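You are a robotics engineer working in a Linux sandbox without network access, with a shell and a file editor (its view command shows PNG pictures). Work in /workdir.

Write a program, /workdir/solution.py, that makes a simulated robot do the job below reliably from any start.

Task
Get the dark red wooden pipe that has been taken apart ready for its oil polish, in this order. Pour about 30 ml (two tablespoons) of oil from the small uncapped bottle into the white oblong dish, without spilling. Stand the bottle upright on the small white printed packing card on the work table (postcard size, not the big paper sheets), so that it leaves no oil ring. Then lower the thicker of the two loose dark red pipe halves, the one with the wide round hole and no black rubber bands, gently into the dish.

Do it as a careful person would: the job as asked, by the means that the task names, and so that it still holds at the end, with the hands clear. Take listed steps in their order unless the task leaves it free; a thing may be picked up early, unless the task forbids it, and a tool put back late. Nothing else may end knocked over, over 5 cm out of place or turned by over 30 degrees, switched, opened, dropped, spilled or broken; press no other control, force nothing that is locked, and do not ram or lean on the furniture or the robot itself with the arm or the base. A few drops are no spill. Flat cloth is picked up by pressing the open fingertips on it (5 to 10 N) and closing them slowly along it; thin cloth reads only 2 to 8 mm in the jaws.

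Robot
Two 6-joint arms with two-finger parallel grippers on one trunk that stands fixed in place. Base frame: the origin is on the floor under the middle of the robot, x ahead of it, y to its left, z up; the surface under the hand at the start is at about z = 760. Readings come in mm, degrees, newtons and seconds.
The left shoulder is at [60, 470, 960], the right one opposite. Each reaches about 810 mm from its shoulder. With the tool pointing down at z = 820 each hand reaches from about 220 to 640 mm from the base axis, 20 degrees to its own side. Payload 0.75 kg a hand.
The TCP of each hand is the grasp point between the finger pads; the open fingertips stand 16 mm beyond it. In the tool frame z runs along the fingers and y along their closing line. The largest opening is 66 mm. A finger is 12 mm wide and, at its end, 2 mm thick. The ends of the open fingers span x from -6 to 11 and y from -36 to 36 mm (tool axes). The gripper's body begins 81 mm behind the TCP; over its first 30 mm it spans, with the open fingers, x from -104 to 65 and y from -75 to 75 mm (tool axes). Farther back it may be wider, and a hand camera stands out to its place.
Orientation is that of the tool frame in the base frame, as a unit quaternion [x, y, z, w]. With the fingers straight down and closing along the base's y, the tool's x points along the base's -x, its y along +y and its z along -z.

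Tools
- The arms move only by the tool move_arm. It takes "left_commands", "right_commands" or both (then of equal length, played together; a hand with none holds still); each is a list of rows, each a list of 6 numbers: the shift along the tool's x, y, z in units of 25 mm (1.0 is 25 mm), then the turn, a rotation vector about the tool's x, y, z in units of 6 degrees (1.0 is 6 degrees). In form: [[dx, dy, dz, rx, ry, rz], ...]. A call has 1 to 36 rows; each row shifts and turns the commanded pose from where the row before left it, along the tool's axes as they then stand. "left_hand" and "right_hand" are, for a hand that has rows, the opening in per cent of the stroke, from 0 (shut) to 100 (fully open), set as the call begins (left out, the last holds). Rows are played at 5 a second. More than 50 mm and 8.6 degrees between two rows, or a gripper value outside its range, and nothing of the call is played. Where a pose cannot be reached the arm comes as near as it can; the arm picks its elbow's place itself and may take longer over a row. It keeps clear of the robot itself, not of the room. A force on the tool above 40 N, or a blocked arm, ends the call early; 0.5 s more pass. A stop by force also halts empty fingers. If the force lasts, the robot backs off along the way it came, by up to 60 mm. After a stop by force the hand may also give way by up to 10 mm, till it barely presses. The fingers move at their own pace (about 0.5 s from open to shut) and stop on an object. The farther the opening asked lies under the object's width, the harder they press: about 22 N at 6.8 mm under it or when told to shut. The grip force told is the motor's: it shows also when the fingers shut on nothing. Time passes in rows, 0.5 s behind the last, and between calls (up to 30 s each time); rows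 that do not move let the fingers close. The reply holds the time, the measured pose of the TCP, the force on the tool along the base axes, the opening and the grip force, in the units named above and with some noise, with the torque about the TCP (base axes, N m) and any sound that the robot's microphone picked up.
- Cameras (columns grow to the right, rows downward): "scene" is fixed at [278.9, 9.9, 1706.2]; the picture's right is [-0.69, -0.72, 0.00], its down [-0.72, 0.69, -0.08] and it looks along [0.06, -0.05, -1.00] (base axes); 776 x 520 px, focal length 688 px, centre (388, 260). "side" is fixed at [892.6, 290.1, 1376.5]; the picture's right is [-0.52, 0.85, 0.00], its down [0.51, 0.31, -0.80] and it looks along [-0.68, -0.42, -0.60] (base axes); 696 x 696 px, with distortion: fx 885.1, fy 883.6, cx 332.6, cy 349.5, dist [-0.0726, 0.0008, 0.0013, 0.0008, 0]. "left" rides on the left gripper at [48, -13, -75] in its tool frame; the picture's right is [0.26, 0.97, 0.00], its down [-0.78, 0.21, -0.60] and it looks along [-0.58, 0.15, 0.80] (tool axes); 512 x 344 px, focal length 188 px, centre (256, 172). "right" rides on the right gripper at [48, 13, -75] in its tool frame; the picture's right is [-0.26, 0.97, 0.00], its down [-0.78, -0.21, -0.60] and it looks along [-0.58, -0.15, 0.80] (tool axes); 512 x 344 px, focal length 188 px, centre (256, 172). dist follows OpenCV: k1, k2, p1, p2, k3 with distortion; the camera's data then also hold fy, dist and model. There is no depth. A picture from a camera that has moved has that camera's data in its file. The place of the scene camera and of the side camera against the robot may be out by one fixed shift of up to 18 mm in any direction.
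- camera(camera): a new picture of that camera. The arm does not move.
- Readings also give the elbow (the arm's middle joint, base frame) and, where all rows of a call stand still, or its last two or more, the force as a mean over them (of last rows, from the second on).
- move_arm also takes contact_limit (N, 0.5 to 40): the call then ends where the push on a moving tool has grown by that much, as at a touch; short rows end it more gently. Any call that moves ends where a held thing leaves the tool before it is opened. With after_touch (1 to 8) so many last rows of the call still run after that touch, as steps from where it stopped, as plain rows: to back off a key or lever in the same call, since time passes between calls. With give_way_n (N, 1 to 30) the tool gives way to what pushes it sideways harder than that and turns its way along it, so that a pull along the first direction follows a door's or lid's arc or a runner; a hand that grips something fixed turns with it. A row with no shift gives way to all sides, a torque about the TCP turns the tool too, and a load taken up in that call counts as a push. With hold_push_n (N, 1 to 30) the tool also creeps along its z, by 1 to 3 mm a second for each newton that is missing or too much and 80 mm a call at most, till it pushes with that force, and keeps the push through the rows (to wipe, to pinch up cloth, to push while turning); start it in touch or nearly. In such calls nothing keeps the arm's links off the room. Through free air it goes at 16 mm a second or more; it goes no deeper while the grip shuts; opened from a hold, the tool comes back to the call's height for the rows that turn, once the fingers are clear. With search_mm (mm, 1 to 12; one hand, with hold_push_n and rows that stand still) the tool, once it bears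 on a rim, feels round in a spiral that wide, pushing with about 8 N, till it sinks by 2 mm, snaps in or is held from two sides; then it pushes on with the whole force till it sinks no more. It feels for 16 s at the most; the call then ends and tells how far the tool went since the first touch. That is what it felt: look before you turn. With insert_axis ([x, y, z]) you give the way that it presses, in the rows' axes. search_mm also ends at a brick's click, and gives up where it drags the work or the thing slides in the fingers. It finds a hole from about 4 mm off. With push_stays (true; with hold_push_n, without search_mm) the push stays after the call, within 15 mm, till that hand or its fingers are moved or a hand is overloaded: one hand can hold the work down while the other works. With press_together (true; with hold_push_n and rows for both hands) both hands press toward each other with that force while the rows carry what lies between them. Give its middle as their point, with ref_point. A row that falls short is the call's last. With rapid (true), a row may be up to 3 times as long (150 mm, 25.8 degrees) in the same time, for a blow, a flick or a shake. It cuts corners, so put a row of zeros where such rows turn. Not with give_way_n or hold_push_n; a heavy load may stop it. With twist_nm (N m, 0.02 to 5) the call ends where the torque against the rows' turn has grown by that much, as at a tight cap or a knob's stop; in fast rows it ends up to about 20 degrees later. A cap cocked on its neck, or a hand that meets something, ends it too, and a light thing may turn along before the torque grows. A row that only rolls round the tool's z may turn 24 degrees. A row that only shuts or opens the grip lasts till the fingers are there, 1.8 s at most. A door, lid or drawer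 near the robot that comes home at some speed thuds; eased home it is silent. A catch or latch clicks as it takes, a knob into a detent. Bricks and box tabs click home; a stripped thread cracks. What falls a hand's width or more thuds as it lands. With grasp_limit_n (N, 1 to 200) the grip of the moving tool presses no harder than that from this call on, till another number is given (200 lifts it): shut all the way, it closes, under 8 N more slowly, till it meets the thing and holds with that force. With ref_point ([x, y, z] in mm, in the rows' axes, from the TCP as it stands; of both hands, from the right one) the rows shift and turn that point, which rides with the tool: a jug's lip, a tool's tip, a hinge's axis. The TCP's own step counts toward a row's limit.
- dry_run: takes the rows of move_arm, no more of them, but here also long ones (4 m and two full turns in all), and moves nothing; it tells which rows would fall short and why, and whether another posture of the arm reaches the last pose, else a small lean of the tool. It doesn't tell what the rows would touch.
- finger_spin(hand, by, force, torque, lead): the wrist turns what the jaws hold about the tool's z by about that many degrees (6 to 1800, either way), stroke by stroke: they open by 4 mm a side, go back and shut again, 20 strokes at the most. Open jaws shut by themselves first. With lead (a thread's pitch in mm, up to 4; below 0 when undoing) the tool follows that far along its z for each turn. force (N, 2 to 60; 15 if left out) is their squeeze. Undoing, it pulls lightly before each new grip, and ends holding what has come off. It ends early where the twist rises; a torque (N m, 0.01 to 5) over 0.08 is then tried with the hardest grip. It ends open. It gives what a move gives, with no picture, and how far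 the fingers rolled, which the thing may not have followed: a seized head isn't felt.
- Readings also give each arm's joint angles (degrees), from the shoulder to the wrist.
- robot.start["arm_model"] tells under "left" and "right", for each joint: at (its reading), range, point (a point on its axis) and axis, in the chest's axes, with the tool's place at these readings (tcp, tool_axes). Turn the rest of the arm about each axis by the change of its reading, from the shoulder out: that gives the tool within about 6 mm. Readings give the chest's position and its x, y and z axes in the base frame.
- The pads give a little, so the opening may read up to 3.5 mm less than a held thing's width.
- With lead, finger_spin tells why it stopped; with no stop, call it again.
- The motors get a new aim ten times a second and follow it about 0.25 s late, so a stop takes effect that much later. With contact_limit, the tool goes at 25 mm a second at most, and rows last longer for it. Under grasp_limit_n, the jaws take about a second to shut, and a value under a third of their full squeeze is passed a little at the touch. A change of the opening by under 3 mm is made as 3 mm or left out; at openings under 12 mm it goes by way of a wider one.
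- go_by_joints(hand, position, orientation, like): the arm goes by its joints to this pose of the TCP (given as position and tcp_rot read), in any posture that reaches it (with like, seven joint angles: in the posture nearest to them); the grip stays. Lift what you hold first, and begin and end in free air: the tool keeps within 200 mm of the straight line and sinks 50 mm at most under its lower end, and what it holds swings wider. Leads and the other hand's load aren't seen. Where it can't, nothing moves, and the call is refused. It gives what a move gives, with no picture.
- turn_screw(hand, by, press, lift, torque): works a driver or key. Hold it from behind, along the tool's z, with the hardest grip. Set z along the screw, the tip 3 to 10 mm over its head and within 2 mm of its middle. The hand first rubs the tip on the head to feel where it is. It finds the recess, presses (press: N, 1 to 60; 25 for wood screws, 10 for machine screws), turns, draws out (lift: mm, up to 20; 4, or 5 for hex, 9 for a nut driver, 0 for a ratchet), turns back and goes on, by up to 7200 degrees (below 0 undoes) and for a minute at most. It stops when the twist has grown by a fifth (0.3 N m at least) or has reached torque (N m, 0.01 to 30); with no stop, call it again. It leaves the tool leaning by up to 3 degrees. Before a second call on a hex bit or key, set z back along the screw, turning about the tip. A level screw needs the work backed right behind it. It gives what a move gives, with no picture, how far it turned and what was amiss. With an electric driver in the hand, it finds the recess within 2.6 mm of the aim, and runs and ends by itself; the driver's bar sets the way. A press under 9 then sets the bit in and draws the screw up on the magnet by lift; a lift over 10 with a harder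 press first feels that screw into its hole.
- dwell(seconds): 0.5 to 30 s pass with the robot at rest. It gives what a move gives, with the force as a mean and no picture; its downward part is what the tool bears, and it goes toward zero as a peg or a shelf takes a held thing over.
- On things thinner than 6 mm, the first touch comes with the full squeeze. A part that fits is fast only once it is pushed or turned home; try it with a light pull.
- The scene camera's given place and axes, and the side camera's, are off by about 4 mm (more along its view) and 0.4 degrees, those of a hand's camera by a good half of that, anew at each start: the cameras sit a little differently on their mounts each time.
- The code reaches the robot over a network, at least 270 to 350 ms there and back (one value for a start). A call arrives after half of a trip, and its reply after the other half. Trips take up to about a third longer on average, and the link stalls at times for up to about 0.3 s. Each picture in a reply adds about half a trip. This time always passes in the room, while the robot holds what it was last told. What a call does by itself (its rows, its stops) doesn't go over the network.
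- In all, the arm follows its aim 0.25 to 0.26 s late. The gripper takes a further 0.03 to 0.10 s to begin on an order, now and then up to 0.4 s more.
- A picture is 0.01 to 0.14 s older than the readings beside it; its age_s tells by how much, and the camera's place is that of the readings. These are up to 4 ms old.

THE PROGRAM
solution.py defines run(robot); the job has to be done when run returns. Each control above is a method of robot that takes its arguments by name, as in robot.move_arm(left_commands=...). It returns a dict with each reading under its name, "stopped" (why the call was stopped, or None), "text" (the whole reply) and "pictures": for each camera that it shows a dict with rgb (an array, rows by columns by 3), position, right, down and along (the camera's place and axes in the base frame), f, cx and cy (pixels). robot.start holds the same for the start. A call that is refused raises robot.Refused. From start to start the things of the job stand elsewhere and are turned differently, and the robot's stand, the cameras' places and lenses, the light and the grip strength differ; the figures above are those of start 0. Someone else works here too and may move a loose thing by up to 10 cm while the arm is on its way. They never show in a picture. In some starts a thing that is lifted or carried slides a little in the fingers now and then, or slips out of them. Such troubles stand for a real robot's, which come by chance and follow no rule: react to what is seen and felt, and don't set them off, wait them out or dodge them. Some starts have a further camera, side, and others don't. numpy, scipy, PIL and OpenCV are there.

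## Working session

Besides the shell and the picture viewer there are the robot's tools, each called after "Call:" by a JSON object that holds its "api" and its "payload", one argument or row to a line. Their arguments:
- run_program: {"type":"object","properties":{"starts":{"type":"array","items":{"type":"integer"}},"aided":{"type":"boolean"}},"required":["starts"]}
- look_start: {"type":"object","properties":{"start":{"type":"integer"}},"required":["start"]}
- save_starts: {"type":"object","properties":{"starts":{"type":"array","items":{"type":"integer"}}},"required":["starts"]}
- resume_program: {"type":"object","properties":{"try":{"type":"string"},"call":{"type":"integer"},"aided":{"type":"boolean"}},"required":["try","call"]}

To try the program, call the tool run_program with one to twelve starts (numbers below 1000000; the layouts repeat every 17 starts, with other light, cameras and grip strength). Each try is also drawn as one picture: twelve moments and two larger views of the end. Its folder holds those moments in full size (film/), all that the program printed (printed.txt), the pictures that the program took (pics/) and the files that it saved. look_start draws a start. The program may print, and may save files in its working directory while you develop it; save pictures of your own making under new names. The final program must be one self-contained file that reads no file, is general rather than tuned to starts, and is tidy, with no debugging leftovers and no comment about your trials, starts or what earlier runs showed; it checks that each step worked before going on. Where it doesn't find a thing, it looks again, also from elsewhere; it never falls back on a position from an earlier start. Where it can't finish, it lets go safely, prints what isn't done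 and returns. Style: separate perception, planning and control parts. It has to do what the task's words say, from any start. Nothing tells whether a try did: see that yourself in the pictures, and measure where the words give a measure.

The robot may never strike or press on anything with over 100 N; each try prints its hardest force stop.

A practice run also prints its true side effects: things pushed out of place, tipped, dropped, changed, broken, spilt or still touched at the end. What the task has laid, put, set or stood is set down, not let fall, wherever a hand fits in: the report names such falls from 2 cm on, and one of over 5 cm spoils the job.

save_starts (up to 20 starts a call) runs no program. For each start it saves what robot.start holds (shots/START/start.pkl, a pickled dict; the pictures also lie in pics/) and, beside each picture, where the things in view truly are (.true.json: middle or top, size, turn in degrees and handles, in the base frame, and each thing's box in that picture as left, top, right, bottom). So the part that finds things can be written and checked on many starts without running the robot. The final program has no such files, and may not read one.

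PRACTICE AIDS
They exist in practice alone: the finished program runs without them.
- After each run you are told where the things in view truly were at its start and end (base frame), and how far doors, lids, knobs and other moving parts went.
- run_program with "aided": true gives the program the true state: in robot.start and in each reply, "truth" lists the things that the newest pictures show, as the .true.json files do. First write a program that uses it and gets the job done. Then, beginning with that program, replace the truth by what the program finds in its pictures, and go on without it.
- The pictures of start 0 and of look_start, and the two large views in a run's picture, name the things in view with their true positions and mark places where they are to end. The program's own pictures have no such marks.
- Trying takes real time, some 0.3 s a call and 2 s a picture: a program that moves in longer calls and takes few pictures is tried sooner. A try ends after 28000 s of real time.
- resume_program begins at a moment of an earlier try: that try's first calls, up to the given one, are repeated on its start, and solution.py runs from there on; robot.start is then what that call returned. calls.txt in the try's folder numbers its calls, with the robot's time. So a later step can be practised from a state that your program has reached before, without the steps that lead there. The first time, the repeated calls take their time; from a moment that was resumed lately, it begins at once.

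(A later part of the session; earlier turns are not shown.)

```bash
cd /workdir && sed -n 1,360p src/b_perception.py
```

```text
# ======================================================================================
# Perception
# ======================================================================================

# An edge is seen in a colour channel, as a step down towards its outer side or as a line of some
# width; "full" is the contrast that counts as certain, "slack" how far the edge may lie from its
# place in the shape. Each part of a shape is checked by itself.
Look = namedtuple("Look", "channel sign width full slack")
Edge = namedtuple("Edge", "points along outward look part")

RIM_LINE = Look("light", 1, 2.4, 0.03, 0.9)
CARD_STEP = Look("light", 1, 0, 0.02, 0.7)
WOOD_STEP = Look("green", -1, 0, 0.25, 0.7)
RING_LINE = Look("red", -1, RING_THICKNESS, 0.25, 0.7)
RING_STEP = Look("red", -1, 0, 0.35, 0.7)
OIL_STEP = Look("yellowness", 1, 0, 0.25, 1.0)
WALL_STEP = Look("blue", -1, 0, 0.3, 1.4)


def straight_edge(a, b, outward, look, part, spacing):
    count = max(2, int(np.linalg.norm(b - a) / spacing))
    points = a + np.outer((np.arange(count) + 0.5) / count, b - a)
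    return Edge(points, np.tile(unit(b - a), (count, 1)), np.tile(unit(outward), (count, 1)), look, part)


def round_edge(centre, radius, angles, look, part):
    outward = np.column_stack([np.cos(angles), np.sin(angles), 0 * angles])
    return Edge(centre + radius * outward, np.cross(UP, outward), outward, look, part)


def rectangle_edges(eye, half, corner, z, look):
    """The sides of a flat thing, unless the eye looks at it too flatly."""
    edges = []
    for k in range(4 if unit(eye)[2] > 0.35 else 0):
        out, run = half[k % 2], half[1 - k % 2] - corner
        side = Pose(UP * z, yawed(k * np.pi / 2))
        edges.append(straight_edge(*side.apply([[out, -run, 0], [out, run, 0]]), side.R[:, 0], look, k, 5))
    return edges


def dish_edges(eye):
    edges = rectangle_edges(eye, DISH_RIM_HALF, 13, DISH_RIM_Z, RIM_LINE)
    for edge in edges:
        bulge = 1.2 * (1 - np.linspace(-1, 1, len(edge.points)) ** 2)
        edge.points[:] += bulge[:, None] * edge.outward
    return edges


def card_edges(eye):
    return rectangle_edges(eye, CARD_HALF, 1, CARD_Z, CARD_STEP)


def bowl_top(x):
    return (BOWL_TALL + BOWL_LOW) / 2 - (BOWL_TALL - BOWL_LOW) * x / (2 * BOWL_HALF[0])


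BOWL_CORNERS = np.array([[sx * BOWL_HALF[0], sy * BOWL_HALF[1], top * bowl_top(sx * BOWL_HALF[0])]
                         for sx in (-1, 1) for sy in (-1, 1) for top in (0, 1)])
BOWL_FACES = [(0, 1, 3, 2), (4, 6, 7, 5), (0, 4, 5, 1), (2, 3, 7, 6), (0, 2, 6, 4), (1, 5, 7, 3)]
BOWL_NORMALS = [unit(np.cross(BOWL_CORNERS[b] - BOWL_CORNERS[a], BOWL_CORNERS[c] - BOWL_CORNERS[b]))
                for a, b, c, _ in BOWL_FACES]


def bowl_edges(eye):
    """The wedge's outline as seen from the eye, and the rim of its hole."""
    facing = [normal @ unit(eye - BOWL_CORNERS[face[0]]) for face, normal in zip(BOWL_FACES, BOWL_NORMALS)]
    edges = []
    for i, j in itertools.combinations(range(6), 2):
        ends = sorted(set(BOWL_FACES[i]) & set(BOWL_FACES[j]))
        if len(ends) == 2 and facing[i] * facing[j] < 0:
            edges.append(straight_edge(*BOWL_CORNERS[ends], BOWL_NORMALS[i] + BOWL_NORMALS[j], WOOD_STEP, "outline", 3))
    if facing[-1] > 0.4:
        hole = round_edge([HOLE_X, 0, 0], HOLE_RADIUS, np.arange(14) * np.pi / 7, WOOD_STEP, "hole")
        hole.points[:, 2] = bowl_top(hole.points[:, 0])
        edges.append(hole)
    return edges


def ring_edge(eye):
    """The black ring on the bottle's neck: a line from afar, its outline from near by or edge on."""
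    ring = round_edge(UP * RING_Z, RING_RADIUS, np.arange(28) * np.pi / 14, RING_LINE, "ring")
    offset = eye - UP * RING_Z
    if np.linalg.norm(offset) > 220 and abs(unit(offset)[2]) > 0.27:
        return ring
    sight = unit(eye - ring.points)
    outward = np.copysign(1, offset[2]) * unit(np.cross(ring.along, sight))
    return Edge(ring.points + RING_THICKNESS / 2 * outward, np.cross(sight, outward), outward, RING_STEP, "ring")


def bottle_edges(eye):
    """The ring and, from the side, the wall and the oil's foot."""
    edges, distance = [ring_edge(eye)], np.hypot(*eye[:2])
    if distance > max(1.5 * BOTTLE_RADIUS, 0.8 * eye[2]):
        half = np.arccos(WALL_RADIUS / distance)
        foot = round_edge(UP * OIL_BOTTOM_Z, OIL_RADIUS, bearing(eye) + np.linspace(-0.8, 0.8, 12) * half, OIL_STEP, "foot")
        edges.append(foot._replace(outward=unit(foot.outward - UP)))
        for angle in (bearing(eye) - half, bearing(eye) + half):
            out = yawed(angle)[:, 0]
            edges.append(straight_edge(WALL_RADIUS * out + 6 * UP, WALL_RADIUS * out + 58 * UP, out, WALL_STEP, "wall", 4))
    return edges


BOTTLE_CORNERS = np.vstack([round_edge(UP * z, radius, np.arange(12) * np.pi / 6, None, None).points for radius, z in (
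    (BOTTLE_RADIUS, 0), (BOTTLE_RADIUS, SHOULDER_Z / 2), (BOTTLE_RADIUS, SHOULDER_Z), (RING_RADIUS, BOTTLE_HEIGHT))])
DISH_BLOCK = block((-DISH_HALF[0], DISH_HALF[0]), (-DISH_HALF[1], DISH_HALF[1]), (0, DISH_CONTENTS_Z))
SHAPES = {"bottle": bottle_edges, "bowl": bowl_edges, "dish": dish_edges, "card": card_edges}
HULLS = {"bowl": BOWL_CORNERS, "bottle": BOTTLE_CORNERS}
TELLING = {"bowl": "outline", "bottle": "ring"}     # the part that shows how a held thing lies in the hand
CONVINCING = {"bottle": 0.4, "bowl": 0.5, "dish": 0.72, "card": 0.88}     # share of a newly found thing's edges
FLAT = ("dish", "card")    # their far edges fade when seen at a slant


class Picture:
    """One picture with its lens, the camera's place as told, and its white-balanced colour channels."""

    def __init__(self, camera, data):
        self.camera = camera
        self.told = Pose(np.array(data["position"], float), Rotation.from_matrix(
            np.column_stack([data["right"], data["down"], data["along"]])).as_matrix())
        self.focal = np.array([data["f"], data.get("fy", data["f"])], float)
        self.centre = np.array([data["cx"], data["cy"]], float) - 0.5
        self.distortion = data.get("dist")
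        rgb = data["rgb"].astype(np.float32)
        grey = rgb.mean(2)
        pale = grey >= np.percentile(grey, 60)
        cast = np.median((rgb[pale] + 1) / (grey[pale, None] + 1), axis=0)
        red, green, blue = np.moveaxis(np.log(rgb / cast + 12), 2, 0)
        self.shape = grey.shape
        self.channels = {"light": np.log(grey + 12), "red": red, "green": green, "blue": blue,
                         "redness": red - green, "yellowness": (red + green) / 2 - blue, "peak": rgb.max(2)}

    def project(self, eye, points):
        local = (np.asarray(points, float) - eye.p) @ eye.R
        x, y = np.moveaxis(local[..., :2] / np.maximum(local[..., 2:], 1e-2), -1, 0)
        if self.distortion is not None:
            k1, k2, p1, p2, k3 = self.distortion
            rr = np.minimum(x * x + y * y, 3.0)
            gain = 1 + rr * (k1 + rr * (k2 + rr * k3))
            x, y = (x * gain + 2 * p1 * x * y + p2 * (rr + 2 * x * x),
                    y * gain + p1 * (rr + 2 * y * y) + 2 * p2 * x * y)
        return np.stack([x, y], -1) * self.focal + self.centre

    def sample(self, image, pixels):
        """The values of a channel (or any image of this size) at the pixels; NaN outside."""
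        image = self.channels[image] if isinstance(image, str) else image
        grid = np.clip(pixels, -1e4, 1e4).reshape(len(pixels), -1, 2).astype(np.float32)
        values = cv2.remap(image, grid, None, cv2.INTER_LINEAR, borderMode=cv2.BORDER_CONSTANT, borderValue=np.nan)
        return values.reshape(pixels.shape[:-1])

    def shadow(self, eye, bodies):
        """The mask of the pixels that these convex bodies cover."""
        mask = np.zeros(self.shape, np.uint8)
        for corners in bodies:
            ahead = corners[(corners - eye.p) @ eye.R[:, 2] > 3]
            if len(ahead) > 2:
                hull = cv2.convexHull(np.clip(self.project(eye, ahead), -5000, 5000).astype(np.int32))
                cv2.fillConvexPoly(mask, hull, 1)
        return cv2.dilate(mask, np.ones((7, 7), np.uint8)).astype(np.float32)

    def edge_peaks(self, eye, edge, reach):
        """Looks across an edge: each point's normal and slack in pixels, and the peaks' strengths and places."""
        pixels = self.project(eye, edge.points)
        along = unit(self.project(eye, edge.points + edge.along) - pixels)
        normals = along[:, ::-1] * [1, -1]
        across = ((self.project(eye, edge.points + edge.outward) - pixels) * normals).sum(1)
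        normals = normals * np.where(across < 0, -1, 1)[:, None]
        scale = self.focal[0] / np.maximum((edge.points - eye.p) @ eye.R[:, 2], 20)
        offsets = np.arange(-2 * reach - 20, 2 * reach + 21) / 2
        grid = (pixels[:, None, None] + offsets[:, None, None] * normals[:, None, None]
                + np.array([-1.0, 0.0, 1.0])[:, None] * along[:, None, None])
        profile = edge.look.sign * self.sample(edge.look.channel, grid).mean(2)
        if edge.look.width:
            smooth = ndimage.gaussian_filter1d(profile, 1.2, axis=1, truncate=2.5)
            width = edge.look.width * (scale if edge.look is RING_LINE else np.abs(across))
            gap = np.clip(np.round(2 * width), 3, 16).astype(int)[:, None]
            index = np.arange(len(offsets))
            rises = [smooth - np.take_along_axis(smooth, np.clip(index + way * gap, 0, index[-1]), 1) for way in (-1, 1)]
            least = np.minimum(*rises)
            response = 0.7 * least + 0.15 * (rises[0] + rises[1]) * (least > 0)
        else:
            response = -4 * ndimage.gaussian_filter1d(profile, 1.8, axis=1, order=1, truncate=3)
        response = np.nan_to_num(response)
        before, here, after = response[:, 19:-21], response[:, 20:-20], response[:, 21:-19]
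        strength = np.clip(1.2 * here / edge.look.full - 0.2, 0, 1) * (here >= before) * (here > after)
        fine = np.clip(0.5 * (before - after) / np.minimum(before - 2 * here + after, -1e-9), -1, 1)
        return normals, np.maximum(1, edge.look.slack * scale), strength, offsets[20:-20] + fine / 2


# Finding a thing anywhere on the table. Each finder gives candidates (score, x, y, yaw), the best first.

Sighting = namedtuple("Sighting", "score x y yaw")
PLAN_STEP, PLAN_MIDDLE, PLAN_REACH = 2.0, np.array([450.0, 0.0, 0.0]), 440
PLAN_TICKS = np.arange(-PLAN_REACH, PLAN_REACH + 1, PLAN_STEP)
PLAN = np.stack(np.broadcast_arrays(PLAN_TICKS[None], PLAN_TICKS[:, None], 0.0), -1)
WORK_AREA = (np.abs(PLAN[..., 0]) < 230) & (np.abs(PLAN[..., 1]) < 370)


def plan_view(picture, eye, channel, z):
    """The table from above, as far as it lies at this height."""
    return picture.sample(channel, picture.project(eye, PLAN + PLAN_MIDDLE + UP * z))


def moved(image, x, y):
    """The image whose value at each place is the given one's at an offset in mm from there."""
    return np.roll(image, (-round(y / PLAN_STEP), -round(x / PLAN_STEP)), (0, 1))


def strip_mean(image, length, width, full):
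    values = np.clip(np.nan_to_num(image) / full, -1, 1)
    return cv2.blur(values, (round(length / PLAN_STEP) | 1, round(width / PLAN_STEP) | 1))


def dish_score(light):
    """How well a bright rim shows on all sides of each place."""
    def ridge(dx, dy, leeway):
        a, b = (np.nan_to_num(light - moved(light, way * dx, way * dy)) for way in (-1, 1))
        height = np.clip(np.minimum(a, b) + 0.15 * (a + b), 0, 0.06) * (np.minimum(a, b) > 0)
        return cv2.dilate(cv2.blur(height, (1 + 2 * dy, 1 + 2 * dx)), np.ones(leeway))

    ends, sides = strip_mean(ridge(4, 0, (1, 5)), 1, 64, 0.04), strip_mean(ridge(0, 4, (3, 1)), 80, 1, 0.04)
    x, y = DISH_RIM_HALF
    return sum(moved(ends, a * x, 0) + moved(sides, 48, a * (y + 1)) + moved(sides, -48, a * (y + 1)) for a in (-1, 1)) / 6


def card_score(light):
    """How well four edges of a paler card show round each place, with a line of print along one of them."""
    x, y = CARD_HALF
    ends = strip_mean(moved(light, -2, 0) - moved(light, 2, 0), 1, 68, CARD_STEP.full)
    sides = strip_mean(moved(light, 0, -2) - moved(light, 0, 2), 116, 1, CARD_STEP.full)
    edges = [a * moved(ends, a * x, 0) for a in (-1, 1)] + [a * moved(sides, 0, a * y) for a in (-1, 1)]
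    ink = strip_mean(np.maximum(np.minimum(moved(light, 0, 8), moved(light, 0, -8)) - light, 0), 24, 5, 0.15)
    line = np.minimum(ink, np.minimum(moved(ink, 24, 0), moved(ink, -24, 0)))
    first, second = moved(line, 0, 27), moved(line, 0, -27)
    clutter = strip_mean(np.abs(moved(light, 4, 4) - moved(light, -4, -4)), 90, 24, 0.4)
    return (np.mean(edges, 0) + np.min(edges, 0) + 2 * np.abs(first - second)) / 4 - clutter


def find_rectangle(picture, eye, z, others, score, least):
    light = np.where(picture.shadow(eye, others) > 0, np.nan, picture.channels["light"])
    light = cv2.GaussianBlur(plan_view(picture, eye, light, z), (3, 3), 0.5)
    middle, found = (len(light) - 1) / 2, []
    for degrees in np.arange(0, 180, 2.5):
        warp = cv2.getRotationMatrix2D((middle, middle), degrees, 1)
        scores = score(cv2.warpAffine(light, warp, light.shape, borderValue=np.nan))
        scores *= cv2.warpAffine(WORK_AREA.astype(np.uint8), warp, light.shape)
        best = np.unravel_index(scores.argmax(), scores.shape)
        found.append(Sighting(scores[best], *(yawed(degrees * DEG) @ PLAN[best] + PLAN_MIDDLE)[:2], degrees * DEG))
    return [sighting for sighting in sorted(found, reverse=True) if sighting.score > least]


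def edge_contrast(picture, eye, edge, spots):
    """For the edge laid at each of the spots, how clearly its points show."""
    def at(offset):
        pixels = picture.project(eye, spots[:, None] + edge.points + offset * edge.outward)
        return edge.look.sign * picture.sample(edge.look.channel, pixels)

    contrast = at(0) - np.maximum(at(-3.5), at(3.5)) if edge.look.width else at(-1.8) - at(1.8)
    return np.clip(np.nan_to_num(contrast) / (1.5 * edge.look.full), 0, 1)


def find_by_edges(picture, eye, table, name, likely, yaws, parts, least):
    """Tries the shape's parts at every place whose colour makes it likely."""
    labels, count = ndimage.label(likely & WORK_AREA)
    found = []
    for label in range(1, count + 1):
        spots, tries = PLAN[labels == label][:30000] + PLAN_MIDDLE + UP * table, []
        for yaw in yaws:
            frame, shown = Pose(spots.mean(0), yawed(yaw)), {part: [] for part in parts}
            for edge in SHAPES[name](frame.inverse().apply(eye.p)):
                if edge.part in parts:
                    turned = edge._replace(points=edge.points @ frame.R.T, outward=edge.outward @ frame.R.T)
                    shown[edge.part].append(edge_contrast(picture, eye, turned, spots))
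            if all(shown.values()):
                scores = np.prod([np.hstack(values).mean(1) for values in shown.values()], 0) ** (1 / len(parts))
                tries.append(Sighting(scores.max(), *spots[scores.argmax(), :2], yaw))
        found += [max(tries)] if tries and max(tries).score > least else []
    return sorted(found, reverse=True)


def find(name, picture, eye, table, others):
    """The sightings of the named thing; the others are convex bodies that are known to be something else."""
    if name == "dish":
        return find_rectangle(picture, eye, table + DISH_RIM_Z, others, dish_score, 0.58)
    if name == "card":
        return find_rectangle(picture, eye, table + CARD_Z, others, card_score, 0.48)
    redness, yellowness = (plan_view(picture, eye, channel, table + 28) for channel in ("redness", "yellowness"))
    if name == "bowl":
        wood = ((redness > 0.2) & (redness > 0.6 * yellowness)).astype(np.float32)
        likely = cv2.blur(wood, (13, 13)) > 0.5
        return find_by_edges(picture, eye, table, name, likely, np.arange(36) * 10 * DEG, ("outline", "hole"), 0.65)
    amber = ((yellowness > 0.45) & (redness < 0.6 * yellowness)).astype(np.float32)
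    return find_by_edges(picture, eye, table, name, cv2.blur(amber, (25, 25)) > 0.03, [0.0], ("ring",), 0.5)


def best_shift(strength, slopes, reach):
    """The whitened change of state that puts the most edge points on peaks, by an annealed random search."""
    random = np.random.default_rng(0)
    left, sizes, right = np.linalg.svd(slopes, full_matrices=False)
    spreads = sizes / np.sqrt(len(slopes))
    keep = spreads > 0.1
    if not keep.any():
        return np.zeros(slopes.shape[1])
    basis, spreads = (left * sizes)[:, keep], spreads[keep]
    tolerance = max(2.0, 0.5 * spreads[0])
    tries = np.vstack([0 * spreads, 1.2 * random.standard_normal((6000, keep.sum()))])
    for _ in range(7):
        steps = np.arange(-int(2 * tolerance), int(2 * tolerance) + 1) / (2 * tolerance)
        reward = ndimage.grey_dilation(strength, structure=-steps[None] ** 2, mode="constant")
        reward = np.pad(reward, ((0, 0), (1, 1))).astype(np.float32)
        index = np.clip(np.rint(2 * (tries @ basis.T + reach)).astype(int) + 1, 0, reward.shape[1] - 1)
        scores = reward[np.arange(len(slopes)), index].sum(1) - 0.5 * (tries ** 2).sum(1)
        best = tries[np.argsort(-scores)[:100]]
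        tolerance = max(1.5, 0.65 * tolerance)
        jitter = random.standard_normal((2500, keep.sum())) * np.minimum(0.5, 0.5 * tolerance / spreads)
        tries = np.vstack([best, np.repeat(best, 25, axis=0) + jitter])
    return best[0] @ right[keep]


def verdict(name, hits):
    """True: the thing is where it is thought to be. False: it is not. None: too little of it is in view."""
    shares = {part: np.mean(values) for part, values in hits.items() if len(values) >= 8}
    if name in FLAT:
        ways = [[shares[part] for part in shares if part % 2 == way] for way in (0, 1)]
        if all(way and max(way) > 0.5 for way in ways):
            return True
        missed = sum(len(hits[part]) for part in shares if shares[part] < 0.3)
        return False if missed >= 22 and any(way and max(way) < 0.3 for way in ways) else None
    count = sum(len(hits[part]) for part in shares)
    if count >= 14 and max(shares.values()) > 0.55:
        return True
    return False if count >= 22 else None


class World:
    """A Kalman filter over the things' places and the errors of the joints' readings and of the cameras."""

    JOINT_ERRORS = np.array([0.9, 1.4, 2.0, 2.8, 2.8, 2.4]) * DEG
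    JOINT_PLAY = np.array([0.25, 0.15, 0.25, 0.7, 0.35, 0.7]) * DEG
    SLIDE = np.array([6.0, 1.0, 6.0, 2 * DEG, 7 * DEG, 2 * DEG])

    def __init__(self, start, chains):
        self.chains = chains
        spreads = {"table": [2.0], "scene": [10.0] * 3 + [0.4 * DEG] * 3}
        for hand in HANDS:
            spreads[hand] = self.JOINT_ERRORS
            spreads[hand + " play"] = self.JOINT_PLAY
            spreads[hand + " mount"] = [2.0, 2.0, 3.5] + [0.25 * DEG] * 3
        for name in SHAPES:
            spreads[name] = [1.0] * 3
            spreads[name + " in hand"] = [1.0] * 6
        ends = np.cumsum([len(s) for s in spreads.values()])
        self.slot = {key: np.arange(end - len(s), end) for (key, s), end in zip(spreads.items(), ends)}
        self.x = np.zeros(ends[-1])
        self.cov = np.diag(np.concatenate(list(spreads.values())) ** 2)
        self.floors = {}           # of each thing that is known to stand somewhere, its height over the table
        self.held = {}             # of each thing in a hand, that hand and the thing's pose in it when taken
        self.reading = start
        self.mounts = {hand: read_pose(start, hand).inverse() @ Picture(hand, start["pictures"][hand]).told
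```

```bash
cd /workdir && sed -n 361,700p src/b_perception.py; cat dev/tail.py dev/inject.py dev/drop.py dev/ed.py
```

```text
                       for hand in HANDS}
        for hand in HANDS:
            slopes = self._slopes(lambda x: self.tool(hand, x).p, self.x, [hand])
            self.cov = np.linalg.inv(np.linalg.inv(self.cov) + slopes.T @ slopes / 7.0 ** 2)

    @property
    def table(self):
        return TABLE_Z + self.x[self.slot["table"]][0]

    def knows(self, name):
        return name in self.floors or name in self.held

    def load(self, hand):
        return next((name for name, (holder, _) in self.held.items() if holder == hand), None)

    def opening(self, hand):
        return self.reading[hand + "_grip_width"]

    def joint_errors(self, hand, x=None):
        x = self.x if x is None else x
        return x[self.slot[hand]] + x[self.slot[hand + " play"]]

    def joints(self, hand):
        return self.chains[hand].read(self.reading) + self.joint_errors(hand)

    def tool(self, hand, x=None, read=None):
        """Where the tool, or a pose that is read as riding on it, truly is."""
        chain = self.chains[hand]
        q = chain.read(self.reading)
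        correction = chain.pose(q + self.joint_errors(hand, x)) @ chain.pose(q).inverse()
        return correction @ (read or read_pose(self.reading, hand))

    def eye(self, picture, x=None):
        """Where the camera truly was."""
        x, camera = self.x if x is None else x, picture.camera
        if camera not in HANDS:
            return picture.told @ small_move(x[self.slot[camera]])
        return self.tool(camera, x, picture.told) @ small_move(x[self.slot[camera + " mount"]])

    def in_hand(self, name, x=None):
        hand, taken = self.held[name]
        slide = (self.x if x is None else x)[self.slot[name + " in hand"]]
        return small_move(slide) @ taken

    def pose(self, name, x=None):
        x = self.x if x is None else x
        if name in self.held:
            return self.tool(self.held[name][0], x) @ self.in_hand(name, x)
        px, py, yaw = x[self.slot[name]]
        return Pose(np.array([px, py, TABLE_Z + x[self.slot["table"]][0] + self.floors[name]]), yawed(yaw))

    def within(self, name, base, half):
        """Whether a thing's middle lies in the rectangle of this half size round the middle of another."""
        return (np.abs(self.pose(base).inverse().apply(self.pose(name).p)[:2]) < half).all()

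    def _reset(self, key, values, spreads):
        slot = self.slot[key]
        self.x[slot] = values
        self.cov[slot, :] = self.cov[:, slot] = 0
        self._loosen(key, spreads)

    def _loosen(self, key, spreads):
        self.cov[self.slot[key], self.slot[key]] += np.square(spreads)

    def stir(self, hand, kept):
        """After a move, only a share of what was known about the joints' play still holds."""
        slot = self.slot[hand + " play"]
        self.x[slot] *= kept
        self.cov[slot, :] *= kept
        self.cov[:, slot] *= kept
        self._loosen(hand + " play", np.sqrt(1 - kept ** 2) * self.JOINT_PLAY)
        self._loosen(hand, 0.02 * self.JOINT_ERRORS)

    def forget(self, name):
        self.held.pop(name, None)
        self.floors.pop(name, None)

    def place(self, name, x, y, yaw, floor, spread):
        self.forget(name)
        self.floors[name] = floor
        self._reset(name, [x, y, yaw], [spread, spread, 6 * DEG])

    def take(self, name, hand, tool):
        taken = tool.inverse() @ self.pose(name)
        self.forget(name)
        self.held[name] = (hand, taken)
        self._reset(name + " in hand", 0, [1.5, 2.5, 1.5, DEG, DEG, 2 * DEG])

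    def release(self, name, floor):
        pose = self.pose(name)
        self.place(name, *pose.p[:2], bearing(pose.R[:, 0]), floor, 4.0)

    def _slopes(self, function, x, keys):
        value = function(x)
        slopes = np.zeros((len(value), len(x)))
        for i in np.concatenate([self.slot[key] for key in keys]):
            step = np.zeros(len(x))
            step[i] = 1e-4
            slopes[:, i] = (function(x + step) - value) / 1e-4
        return slopes

    def bodies(self, hand, q):
        """The arm at these joints, with its load, as convex bodies."""
        tool = self.chains[hand].pose(q)
        load = [self.in_hand(name).apply(HULLS[name]) for name in [self.load(hand)] if name]
        return [tool.apply(body) for body in fingers(self.opening(hand)) + PALM + load] + self.chains[hand].limbs(q)

    def screens(self, camera, name, x=None):
        """The convex bodies that may hide the named thing from the camera."""
        bodies = [PLATFORM] if camera not in HANDS else []
        for hand in HANDS:
            own = hand == camera
            tool = self.tool(hand, x)
            bodies += [tool.apply(body) for body in fingers(self.opening(hand)) + ([] if own else PALM)]
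            bodies += [] if own else self.chains[hand].limbs(self.joints(hand))
        if name != "bottle":
            bodies += [self.pose(other, x).apply(HULLS[other]) for other in HULLS if other != name and self.knows(other)]
        return bodies

    def _survey(self, picture, names, x, reach, root):
        """The visible edge points of the things at state x, the peaks near them, and their slopes."""
        eye, found = self.eye(picture, x), []
        for name in names:
            pose, hidden = self.pose(name, x), picture.shadow(eye, self.screens(picture.camera, name, x))
            for edge in SHAPES[name](pose.inverse().apply(eye.p)):
                visible = picture.sample(hidden, picture.project(eye, pose.apply(edge.points))) < 0.5
                if visible.any():
                    found.append((name, edge._replace(points=edge.points[visible], along=edge.along[visible],
                                                      outward=edge.outward[visible])))
        if not found:
            return None

        def pixels_at(state):
            poses, camera = {name: self.pose(name, state) for name in names}, self.eye(picture, state)
            return picture.project(camera, np.vstack([poses[name].apply(edge.points) for name, edge in found])).ravel()

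        owners = {"table", picture.camera, *names, *(self.held[name][0] for name in names if name in self.held)}
        keys = [key for key in self.slot if key.split()[0] in owners]
        slopes = (self._slopes(pixels_at, x, keys) @ root).reshape(-1, 2, len(x))
        if reach is None:
            reach = int(np.clip(3 * np.percentile(np.linalg.norm(slopes, axis=2), 90), 5, 60))
        peaks = []
        for name, edge in found:
            pose = self.pose(name, x)
            peaks.append(picture.edge_peaks(eye, edge._replace(
                points=pose.apply(edge.points), along=edge.along @ pose.R.T, outward=edge.outward @ pose.R.T), reach))
        normals, noise, strength, places = (np.concatenate(column) for column in zip(*peaks))
        parts = [(name, edge.part) for name, edge in found for _ in edge.points]
        return np.einsum("ij,ijk->ik", normals, slopes), noise, strength, places, parts, reach

    def _fit(self, picture, names, search):
        """The state that fits the picture best, its covariance, and for each thing the edge points it explains."""
        root = np.linalg.cholesky(self.cov)
        z, hits = np.zeros(len(self.x)), {name: {} for name in names}
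        for reach in ([None, 6, 4, 3] if search else [5, 4, 3]):
            survey = self._survey(picture, names, self.x + root @ z, reach, root)
            if survey is None:
                return self.x, self.cov, hits
            slopes, noise, strength, places, parts, used = survey
            if reach is None:
                z = best_shift(strength, slopes, used)
                continue
            slopes, places = slopes / noise[:, None], places / noise[:, None]
            rows, change = np.arange(len(slopes)), np.zeros(len(z))
            for _ in range(4):
                misses = places - (slopes @ change)[:, None]
                nearest = (strength / (1 + (misses / (0.3 * reach)) ** 2)).argmax(1)
                miss = misses[rows, nearest]
                weights = strength[rows, nearest] / (1 + (miss / (0.4 * reach)) ** 2) ** 2
                information = slopes.T @ (slopes * weights[:, None]) + np.eye(len(z))
                change += np.linalg.solve(information, slopes.T @ (weights * miss) - z - change)
            z = z + change
        for (name, part), hit in zip(parts, (strength[rows, nearest] > 0.25) & (np.abs(miss) < 1.3)):
            hits[name].setdefault(part, []).append(hit)
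        cov = root @ np.linalg.inv(information) @ root.T
        return self.x + root @ z, (cov + cov.T) / 2, hits

    def observe(self, picture, names, learn=True):
        """Takes in a picture of the named things, and gives the verdict on each."""
        verdicts = {}
        while names:
            x, cov, hits = self._fit(picture, names, True)
            verdicts.update({name: verdict(name, hits[name]) for name in names})
            if all(verdicts[name] is not False for name in names):
                if learn and any(verdicts[name] for name in names):
                    self.x, self.cov = x, cov
                break
            names = [name for name in names if verdicts[name] is not False]
        for name in set(verdicts) & set(FLAT):
            if unit(self.eye(picture).p - self.pose(name).p)[2] < 0.65:
                verdicts[name] = verdicts[name] or None
        return verdicts

    def follow(self, picture, name):
        """Looks for a held thing where it was in the hand, then where it may have slid to."""
        key, x, cov, fits = name + " in hand", self.x, self.cov, []
        down = -self.in_hand(name).R[:, 2]
        for looseness, drop in ((0, 0), (1, 0), (1, 14), (1, 28), (2, 7)):
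            self.x, self.cov = x.copy(), cov.copy()
            self.x[self.slot[key][:3]] += drop * down
            self._loosen(key, looseness * self.SLIDE)
            state, spread, hits = self._fit(picture, [name], True)
            points = hits[name].get(TELLING[name], [])
            share = sum(points) / max(len(points), 14)
            fits.append((share - 0.1 * looseness, share, state, spread))
            if share > 0.8:
                break
        _, share, state, spread = max(fits, key=lambda fit: fit[0])
        self.x, self.cov = (state, spread) if share > 0.6 else (x, cov)
        return share > 0.6

    def slid(self, name):
        """How far a held thing has moved in the fingers, with its turn counted at a lever of 40 mm."""
        slide = self.x[self.slot[name + " in hand"]]
        return np.linalg.norm(slide[:3]) + 40 * np.linalg.norm(slide[3:])

    def discover(self, picture, name, yaw_near=None):
        """Searches the whole picture for a thing, and places it if its edges fit."""
        others = self.screens(picture.camera, name) + [self.pose("dish").apply(DISH_BLOCK) for _ in {"dish"} & set(self.floors)]
        fits = []
        for sighting in find(name, picture, self.eye(picture), self.table, others)[:3]:
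            flip = name == "dish" and yaw_near is not None and np.cos(sighting.yaw - yaw_near) < 0
            self.place(name, sighting.x, sighting.y, sighting.yaw + np.pi * flip, 0.0, 40.0)
            x, cov, hits = self._fit(picture, [name], name in FLAT)
            share = verdict(name, hits[name]) and np.mean(np.concatenate(list(hits[name].values())))
            if share and share > CONVINCING[name]:
                fits.append((sighting.score + share, x, cov))
        if fits:
            _, self.x, self.cov = max(fits, key=lambda fit: fit[0])
        else:
            self.forget(name)
        return bool(fits)


class DishFloor:
    """The dish's floor as a grid in the dish's frame: what lies on it, and how far the oil has spread."""

    STEP, PAD = 2.0, 30.0
    WET_TINT = 0.07
    TAKEN_SHARE = 0.35     # of the floor that things hide from above, the part that oil can reach

    def __init__(self, world, picture):
        self.world = world
        xs, ys = (np.arange(-half - self.PAD + 1, half + self.PAD, self.STEP) for half in DISH_FLOOR_HALF)
        self.cells = np.stack(np.broadcast_arrays(xs[None], ys[:, None], DISH_FLOOR_Z), -1)
        self.floor = (np.abs(self.cells[..., :2]) < DISH_FLOOR_HALF).all(-1)
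        pixels = picture.project(world.eye(picture), world.pose("dish").apply(self.cells))
        light, redness, yellowness = (np.nan_to_num(values - np.nanmedian(values[self.floor]), nan=-1) for values in (
            picture.sample(channel, pixels) for channel in ("light", "redness", "yellowness")))
        odd = (np.hypot(redness, yellowness) > 0.16) | (light < -0.6)
        self.taken = ndimage.binary_dilation(ndimage.binary_opening(odd, np.ones((3, 3))))
        self.room = ndimage.distance_transform_edt(self.floor & ~self.taken) * self.STEP
        self.dry = {}

    def lookup(self, grid, points):
        index = np.rint((points[..., :2] - self.cells[0, 0, :2]) / self.STEP).astype(int)
        return grid[np.clip(index[..., 1], 0, grid.shape[0] - 1), np.clip(index[..., 0], 0, grid.shape[1] - 1)]

    def in_view(self, picture, eye, screens):
        """The cells of the bare floor that the eye sees past the screens, the rim and the things in the dish."""
        dish = self.world.pose("dish")
        rays = dish.inverse().apply(eye.p) - self.cells
        rays /= rays[..., 2:]
        seen = self.floor & (np.abs(self.cells + (DISH_RIM_Z - DISH_FLOOR_Z) * rays)[..., :2] < DISH_RIM_HALF).all(-1)
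        for height in (0, 7, 14, 21):
            seen &= ~self.lookup(self.taken, self.cells + height * rays)
        return seen & (picture.sample(picture.shadow(eye, screens), picture.project(eye, dish.apply(self.cells))) < 0.5)

    def tints(self, picture):
        """How yellow each cell is; NaN where it is hidden, very dark or in a glare."""
        eye = self.world.eye(picture)
        seen = self.in_view(picture, eye, self.world.screens(picture.camera, "dish"))
        pixels = picture.project(eye, self.world.pose("dish").apply(self.cells))
        light, tint = picture.sample("light", pixels), picture.sample("yellowness", pixels)
        if seen.any():
            seen &= (light > np.percentile(light[seen], 80) - 0.6) & (picture.sample("peak", pixels) < 250)
        return np.where(seen, tint, np.nan)

    def note_dry(self, picture):
        tints = self.tints(picture)
        if np.isfinite(tints).sum() > 200:
            usual = self.dry.get(picture.camera, np.nanmedian(tints))
            self.dry[picture.camera] = usual + cv2.blur(np.nan_to_num(tints - usual), (5, 5))

    def oil(self, pictures, source):
        """The least and the most ml that the pictures allow; where it is hidden, the puddle is taken to be round."""
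        votes = np.zeros(self.floor.shape)
        for picture in pictures:
            tints = self.tints(picture) - self.dry.get(picture.camera, np.nan)
            opinion = np.nan_to_num(np.clip((tints - self.WET_TINT) / 0.04, -1, 1))
            votes += np.isfinite(tints) * cv2.blur(opinion, (3, 3))
        order = np.argsort(np.linalg.norm(self.cells[self.floor][:, :2] - source[:2], axis=1))
        votes, taken = votes[self.floor][order], self.taken[self.floor][order]
        fit = np.cumsum(votes)
        hidden = np.cumsum((votes == 0) * np.where(taken, self.TAKEN_SHARE, 1))
        cells = np.sum(votes > 0) + hidden[np.flatnonzero(fit > fit.max() - 4)[[0, -1]]]
        return cells * self.STEP ** 2 * PUDDLE_DEPTH / 1000


class Stream:
    """How much oil has left the bottle, reckoned from its tilts for each tilt at which the flow may have set in.

    The puddle tells which of these is true, above all while it is small: later it backs up against things.
    """

    ONSETS = np.arange(60, 110, 0.05) * DEG
    LAG = 4.0              # seconds that the oil above the lip takes to run out
    SMALL_PUDDLE = 15.0

    def __init__(self, world, puddle):
        self.world, self.first_puddle = world, puddle
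        self.tilt, self.time = 0.0, world.reading["t"]
        self.poured, self.misfit = np.zeros((2, len(self.ONSETS)))

    def _pending(self):
        return np.maximum(0, OIL_PER_TILT * (self.tilt - self.ONSETS) - self.poured)

    def _flow(self, seconds):
        self.poured += self._pending() * (1 - np.exp(-seconds / self.LAG))

    def update(self, least, most):
        """Takes in the tilt that the bottle has had for the last second, and the puddle's size."""
        self._flow(max(0, self.world.reading["t"] - self.time - 1))
        self.tilt, self.time = np.arccos(self.world.pose("bottle").R[2, 2]), self.world.reading["t"]
        self._flow(1)
        puddle = self.first_puddle + self.poured
        unsure = np.clip(puddle - self.SMALL_PUDDLE, 0, self.poured)
        miss = np.maximum(0, np.maximum(least - puddle - 0.3 * unsure, puddle - 0.6 * unsure - most))
        self.misfit += 3 * np.log1p(miss ** 2)

    def amounts(self):
        """The ml that have run out, and those that stand above the lip."""
        return np.average([self.poured, self._pending()], 1, np.exp(self.misfit.min() - self.misfit))


# ---- dev recorder
import pickle as _pk, time as _tm, traceback as _tb, sys as _sys
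_run=run
class _Rec:
    def __init__(s,robot): s.r=robot; s.start=robot.start; s.Refused=robot.Refused; s.log=[]
    def __getattr__(s,n):
        def f(**k):
            r=getattr(s.r,n)(**k); s.log.append((n,k,dict(r))); return r
        return f
def instrument(out):
    np.set_printoptions(precision=1,suppress=True,linewidth=200)
    def wrap(cls,name,fmt):
        old=getattr(cls,name)
        def new(s,*a,**k):
            t0=_tm.process_time(); r=old(s,*a,**k); txt=fmt(s,r,*a,**k)
            if txt: print(f'{name}: {txt}'+(f' [{_tm.process_time()-t0:.1f}s]' if _tm.process_time()-t0>1.5 else ''),file=out,flush=True)
            return r
        setattr(cls,name,new)
    def err(w,h,T):
        e=w.tool(h).to(T); return f"{h[0]} t={w.reading['t']} p={w.tool(h).p-[0,0,760]} lack={e[:3]} {np.linalg.norm(e[3:])/DEG:.1f}d q={np.degrees(w.joints(h)).round()} F={w.reading[h+'_contact_force']} w={w.opening(h)}"
    wrap(Arms,'follow',lambda s,r,h,way,p:f'{len(way)} '+err(s.world,h,s.chains[h].pose(way[-1])))
    wrap(Arms,'nudge',lambda s,r,h,T,*a:err(s.world,h,T)+(f" tilt={np.degrees(np.arccos(s.world.pose('bottle').R[2,2])):.1f}" if s.world.load(h)=='bottle' else ''))
    wrap(Arms,'grip',lambda s,r,h,o:f"{h} {o} w={s.world.opening(h)} g={s.world.reading[h+'_grip_force']}")
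    def obs(s,r,p,names,**k):
        if all(n in s.held for n in names): return ''
        return f"#{getattr(p,'n','')} {p.camera} "+' '.join(n+{True:'+',False:'X',None:'.'}[v]+(str(s.pose(n).p[:2]) if v else '') for n,v in r.items())+(f' off={np.degrees(s.joint_errors(p.camera))}' if p.camera in HANDS else '')+f' z={s.table:.1f}'
    wrap(World,'observe',obs)
    wrap(World,'follow',lambda s,r,p,n:f"#{getattr(p,'n','')} {n} {r} slide={s.x[s.slot[n+' in hand']][:3]} {np.degrees(s.x[s.slot[n+' in hand']][3:])}")
    wrap(World,'discover',lambda s,r,p,n,*a:f'{n} {p.camera} {r}')
    wrap(DishFloor,'oil',lambda s,r,*a:f'{r} tint='+' '.join(f"{np.nan_to_num(np.nanpercentile(np.append(s.tints(p)-s.dry.get(p.camera,0),0),[10,50,90]))*100}".replace(' ','_') for p in a[0]))
    wrap(Arms,'roll',lambda s,r,h,_,a:f"t={s.world.reading['t']} {a/DEG:.2f} -> 0 tilt={np.degrees(np.arccos(s.world.pose('bottle').R[2,2])):.1f}")
    wrap(Stream,'amounts',lambda s,r:f'{r}')
    wrap(Planner,'pour',lambda s,r,*a:r and f'{r[0].spot} side {r[0].side} pitch {r[0].pitch/DEG:.0f} h {r[0].height} view {r[1] and r[1].p}')
    wrap(Planner,'watch',lambda s,r,*a:f'{r[0]:.2f} side {a[2].side} pitch {a[2].pitch/DEG:.0f} h {a[2].height}')
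    wrap(Planner,'bottle_grip',lambda s,r,*a:f'{r.hand} pitch {np.degrees(np.arcsin(-r.tool.R[2,2])):.0f} gap {s.approach_gap("bottle",r):.0f}')
    wrap(Planner,'bowl_grip',lambda s,r,f:f'{r.hand} z {r.tool.R[:,2]*10} gap {s.approach_gap("bowl",r):.0f}')
    old=Job.picture
    def picture(s,c):
        p=old(s,c); p.n=len(s.robot.log); return p
    Job.picture=picture
def run(robot):
    r=_Rec(robot); out=open('dbg.txt','w'); instrument(out)
    try: _run(r)
    except Exception: _tb.print_exc(file=out); print(_tb.format_exc()[-600:])
    finally:
        _pk.dump((dict(robot.start),r.log),open('log.pkl','wb')); out.close()


# ---- dev: false beliefs
_done=set(); _rng=[None]
def _shove(job,name,key):
    if key in _done: return
    _done.add(key); w=job.world
    if _rng[0] is None: _rng[0]=np.random.default_rng(int(job.robot.start['pictures']['scene']['rgb'].astype(np.int64).sum()))
    r=_rng[0]
    for _ in range(200):
        d=r.choice([16,25,40,60,95]); a=r.uniform(0,2*np.pi); s=np.array([d*np.cos(a),d*np.sin(a),0]); p=w.pose(name).p+s
        far=all(np.linalg.norm(p[:2]-w.pose(o).p[:2])>{'dish':135,'card':110}.get(o if o=='dish' else name,75) for o in w.floors if o!=name and not {o,name}=={'card','bottle'})
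        if far and 250<p[0]<500: break
    else: s=np.array([-16.,0,0])
    s[2]=r.uniform(-15,15)*DEG
    w.x[w.slot[name]]+=s; print('SHOVE',key,s[:2].round(),round(s[2]/DEG))
_pick=Job.pick
def pick(s,name,grip):
    if name not in _done:
        _shove(s,name,name); grip=s.planner.bottle_grip(s.floor) if name=='bottle' else s.planner.bowl_grip(s.floor)
    _pick(s,name,grip)
    if name=='bowl': _shove(s,'dish','dish2')
Job.pick=pick
_gauge=Job.gauge
def gauge(s,c):
    r=_gauge(s,c)
    if not s.tipped: _shove(s,'dish','dish1')
    return r
Job.gauge=gauge
_sb=Job.stand_bottle
def sb(s): _shove(s,'card','card'); _sb(s)
Job.stand_bottle=sb


_go=Job.go
def go(s,hand,tool):
    if s.world.load(hand)=='bowl' and 'drop' not in _done:
        _done.add('drop'); share=_rng[0].choice([0.05,0.3,0.9]); q=s.world.joints(hand); goal=s.planner.route(hand,s.planner.reach(hand,tool))[0]
        s.arms.follow(hand,[q+share*(goal-q)],CAREFUL); print('DROP at',share)
        s.robot.move_arm(**{hand+'_commands':[[0.]*6]*3,hand+'_hand':50}); s.robot.move_arm(**{hand+'_commands':[[0.]*6]*3,hand+'_hand':0})
    _go(s,hand,tool)
Job.go=go
A,B,C,D=['/workdir/src/'+f for f in ('a_base.py','b_perception.py','c_planning.py','d_control.py')]
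def sub(path,old,new):
    s=open(path).read(); assert s.count(old)==1,(path,old,s.count(old)); open(path,'w').write(s.replace(old,new))
def between(path,a,b,new):
    s=open(path).read(); assert s.count(a)==1,(a,s.count(a)); i=s.index(a); j=s.index(b,i+1) if b else len(s); open(path,'w').write(s[:i]+new+s[j:])
```

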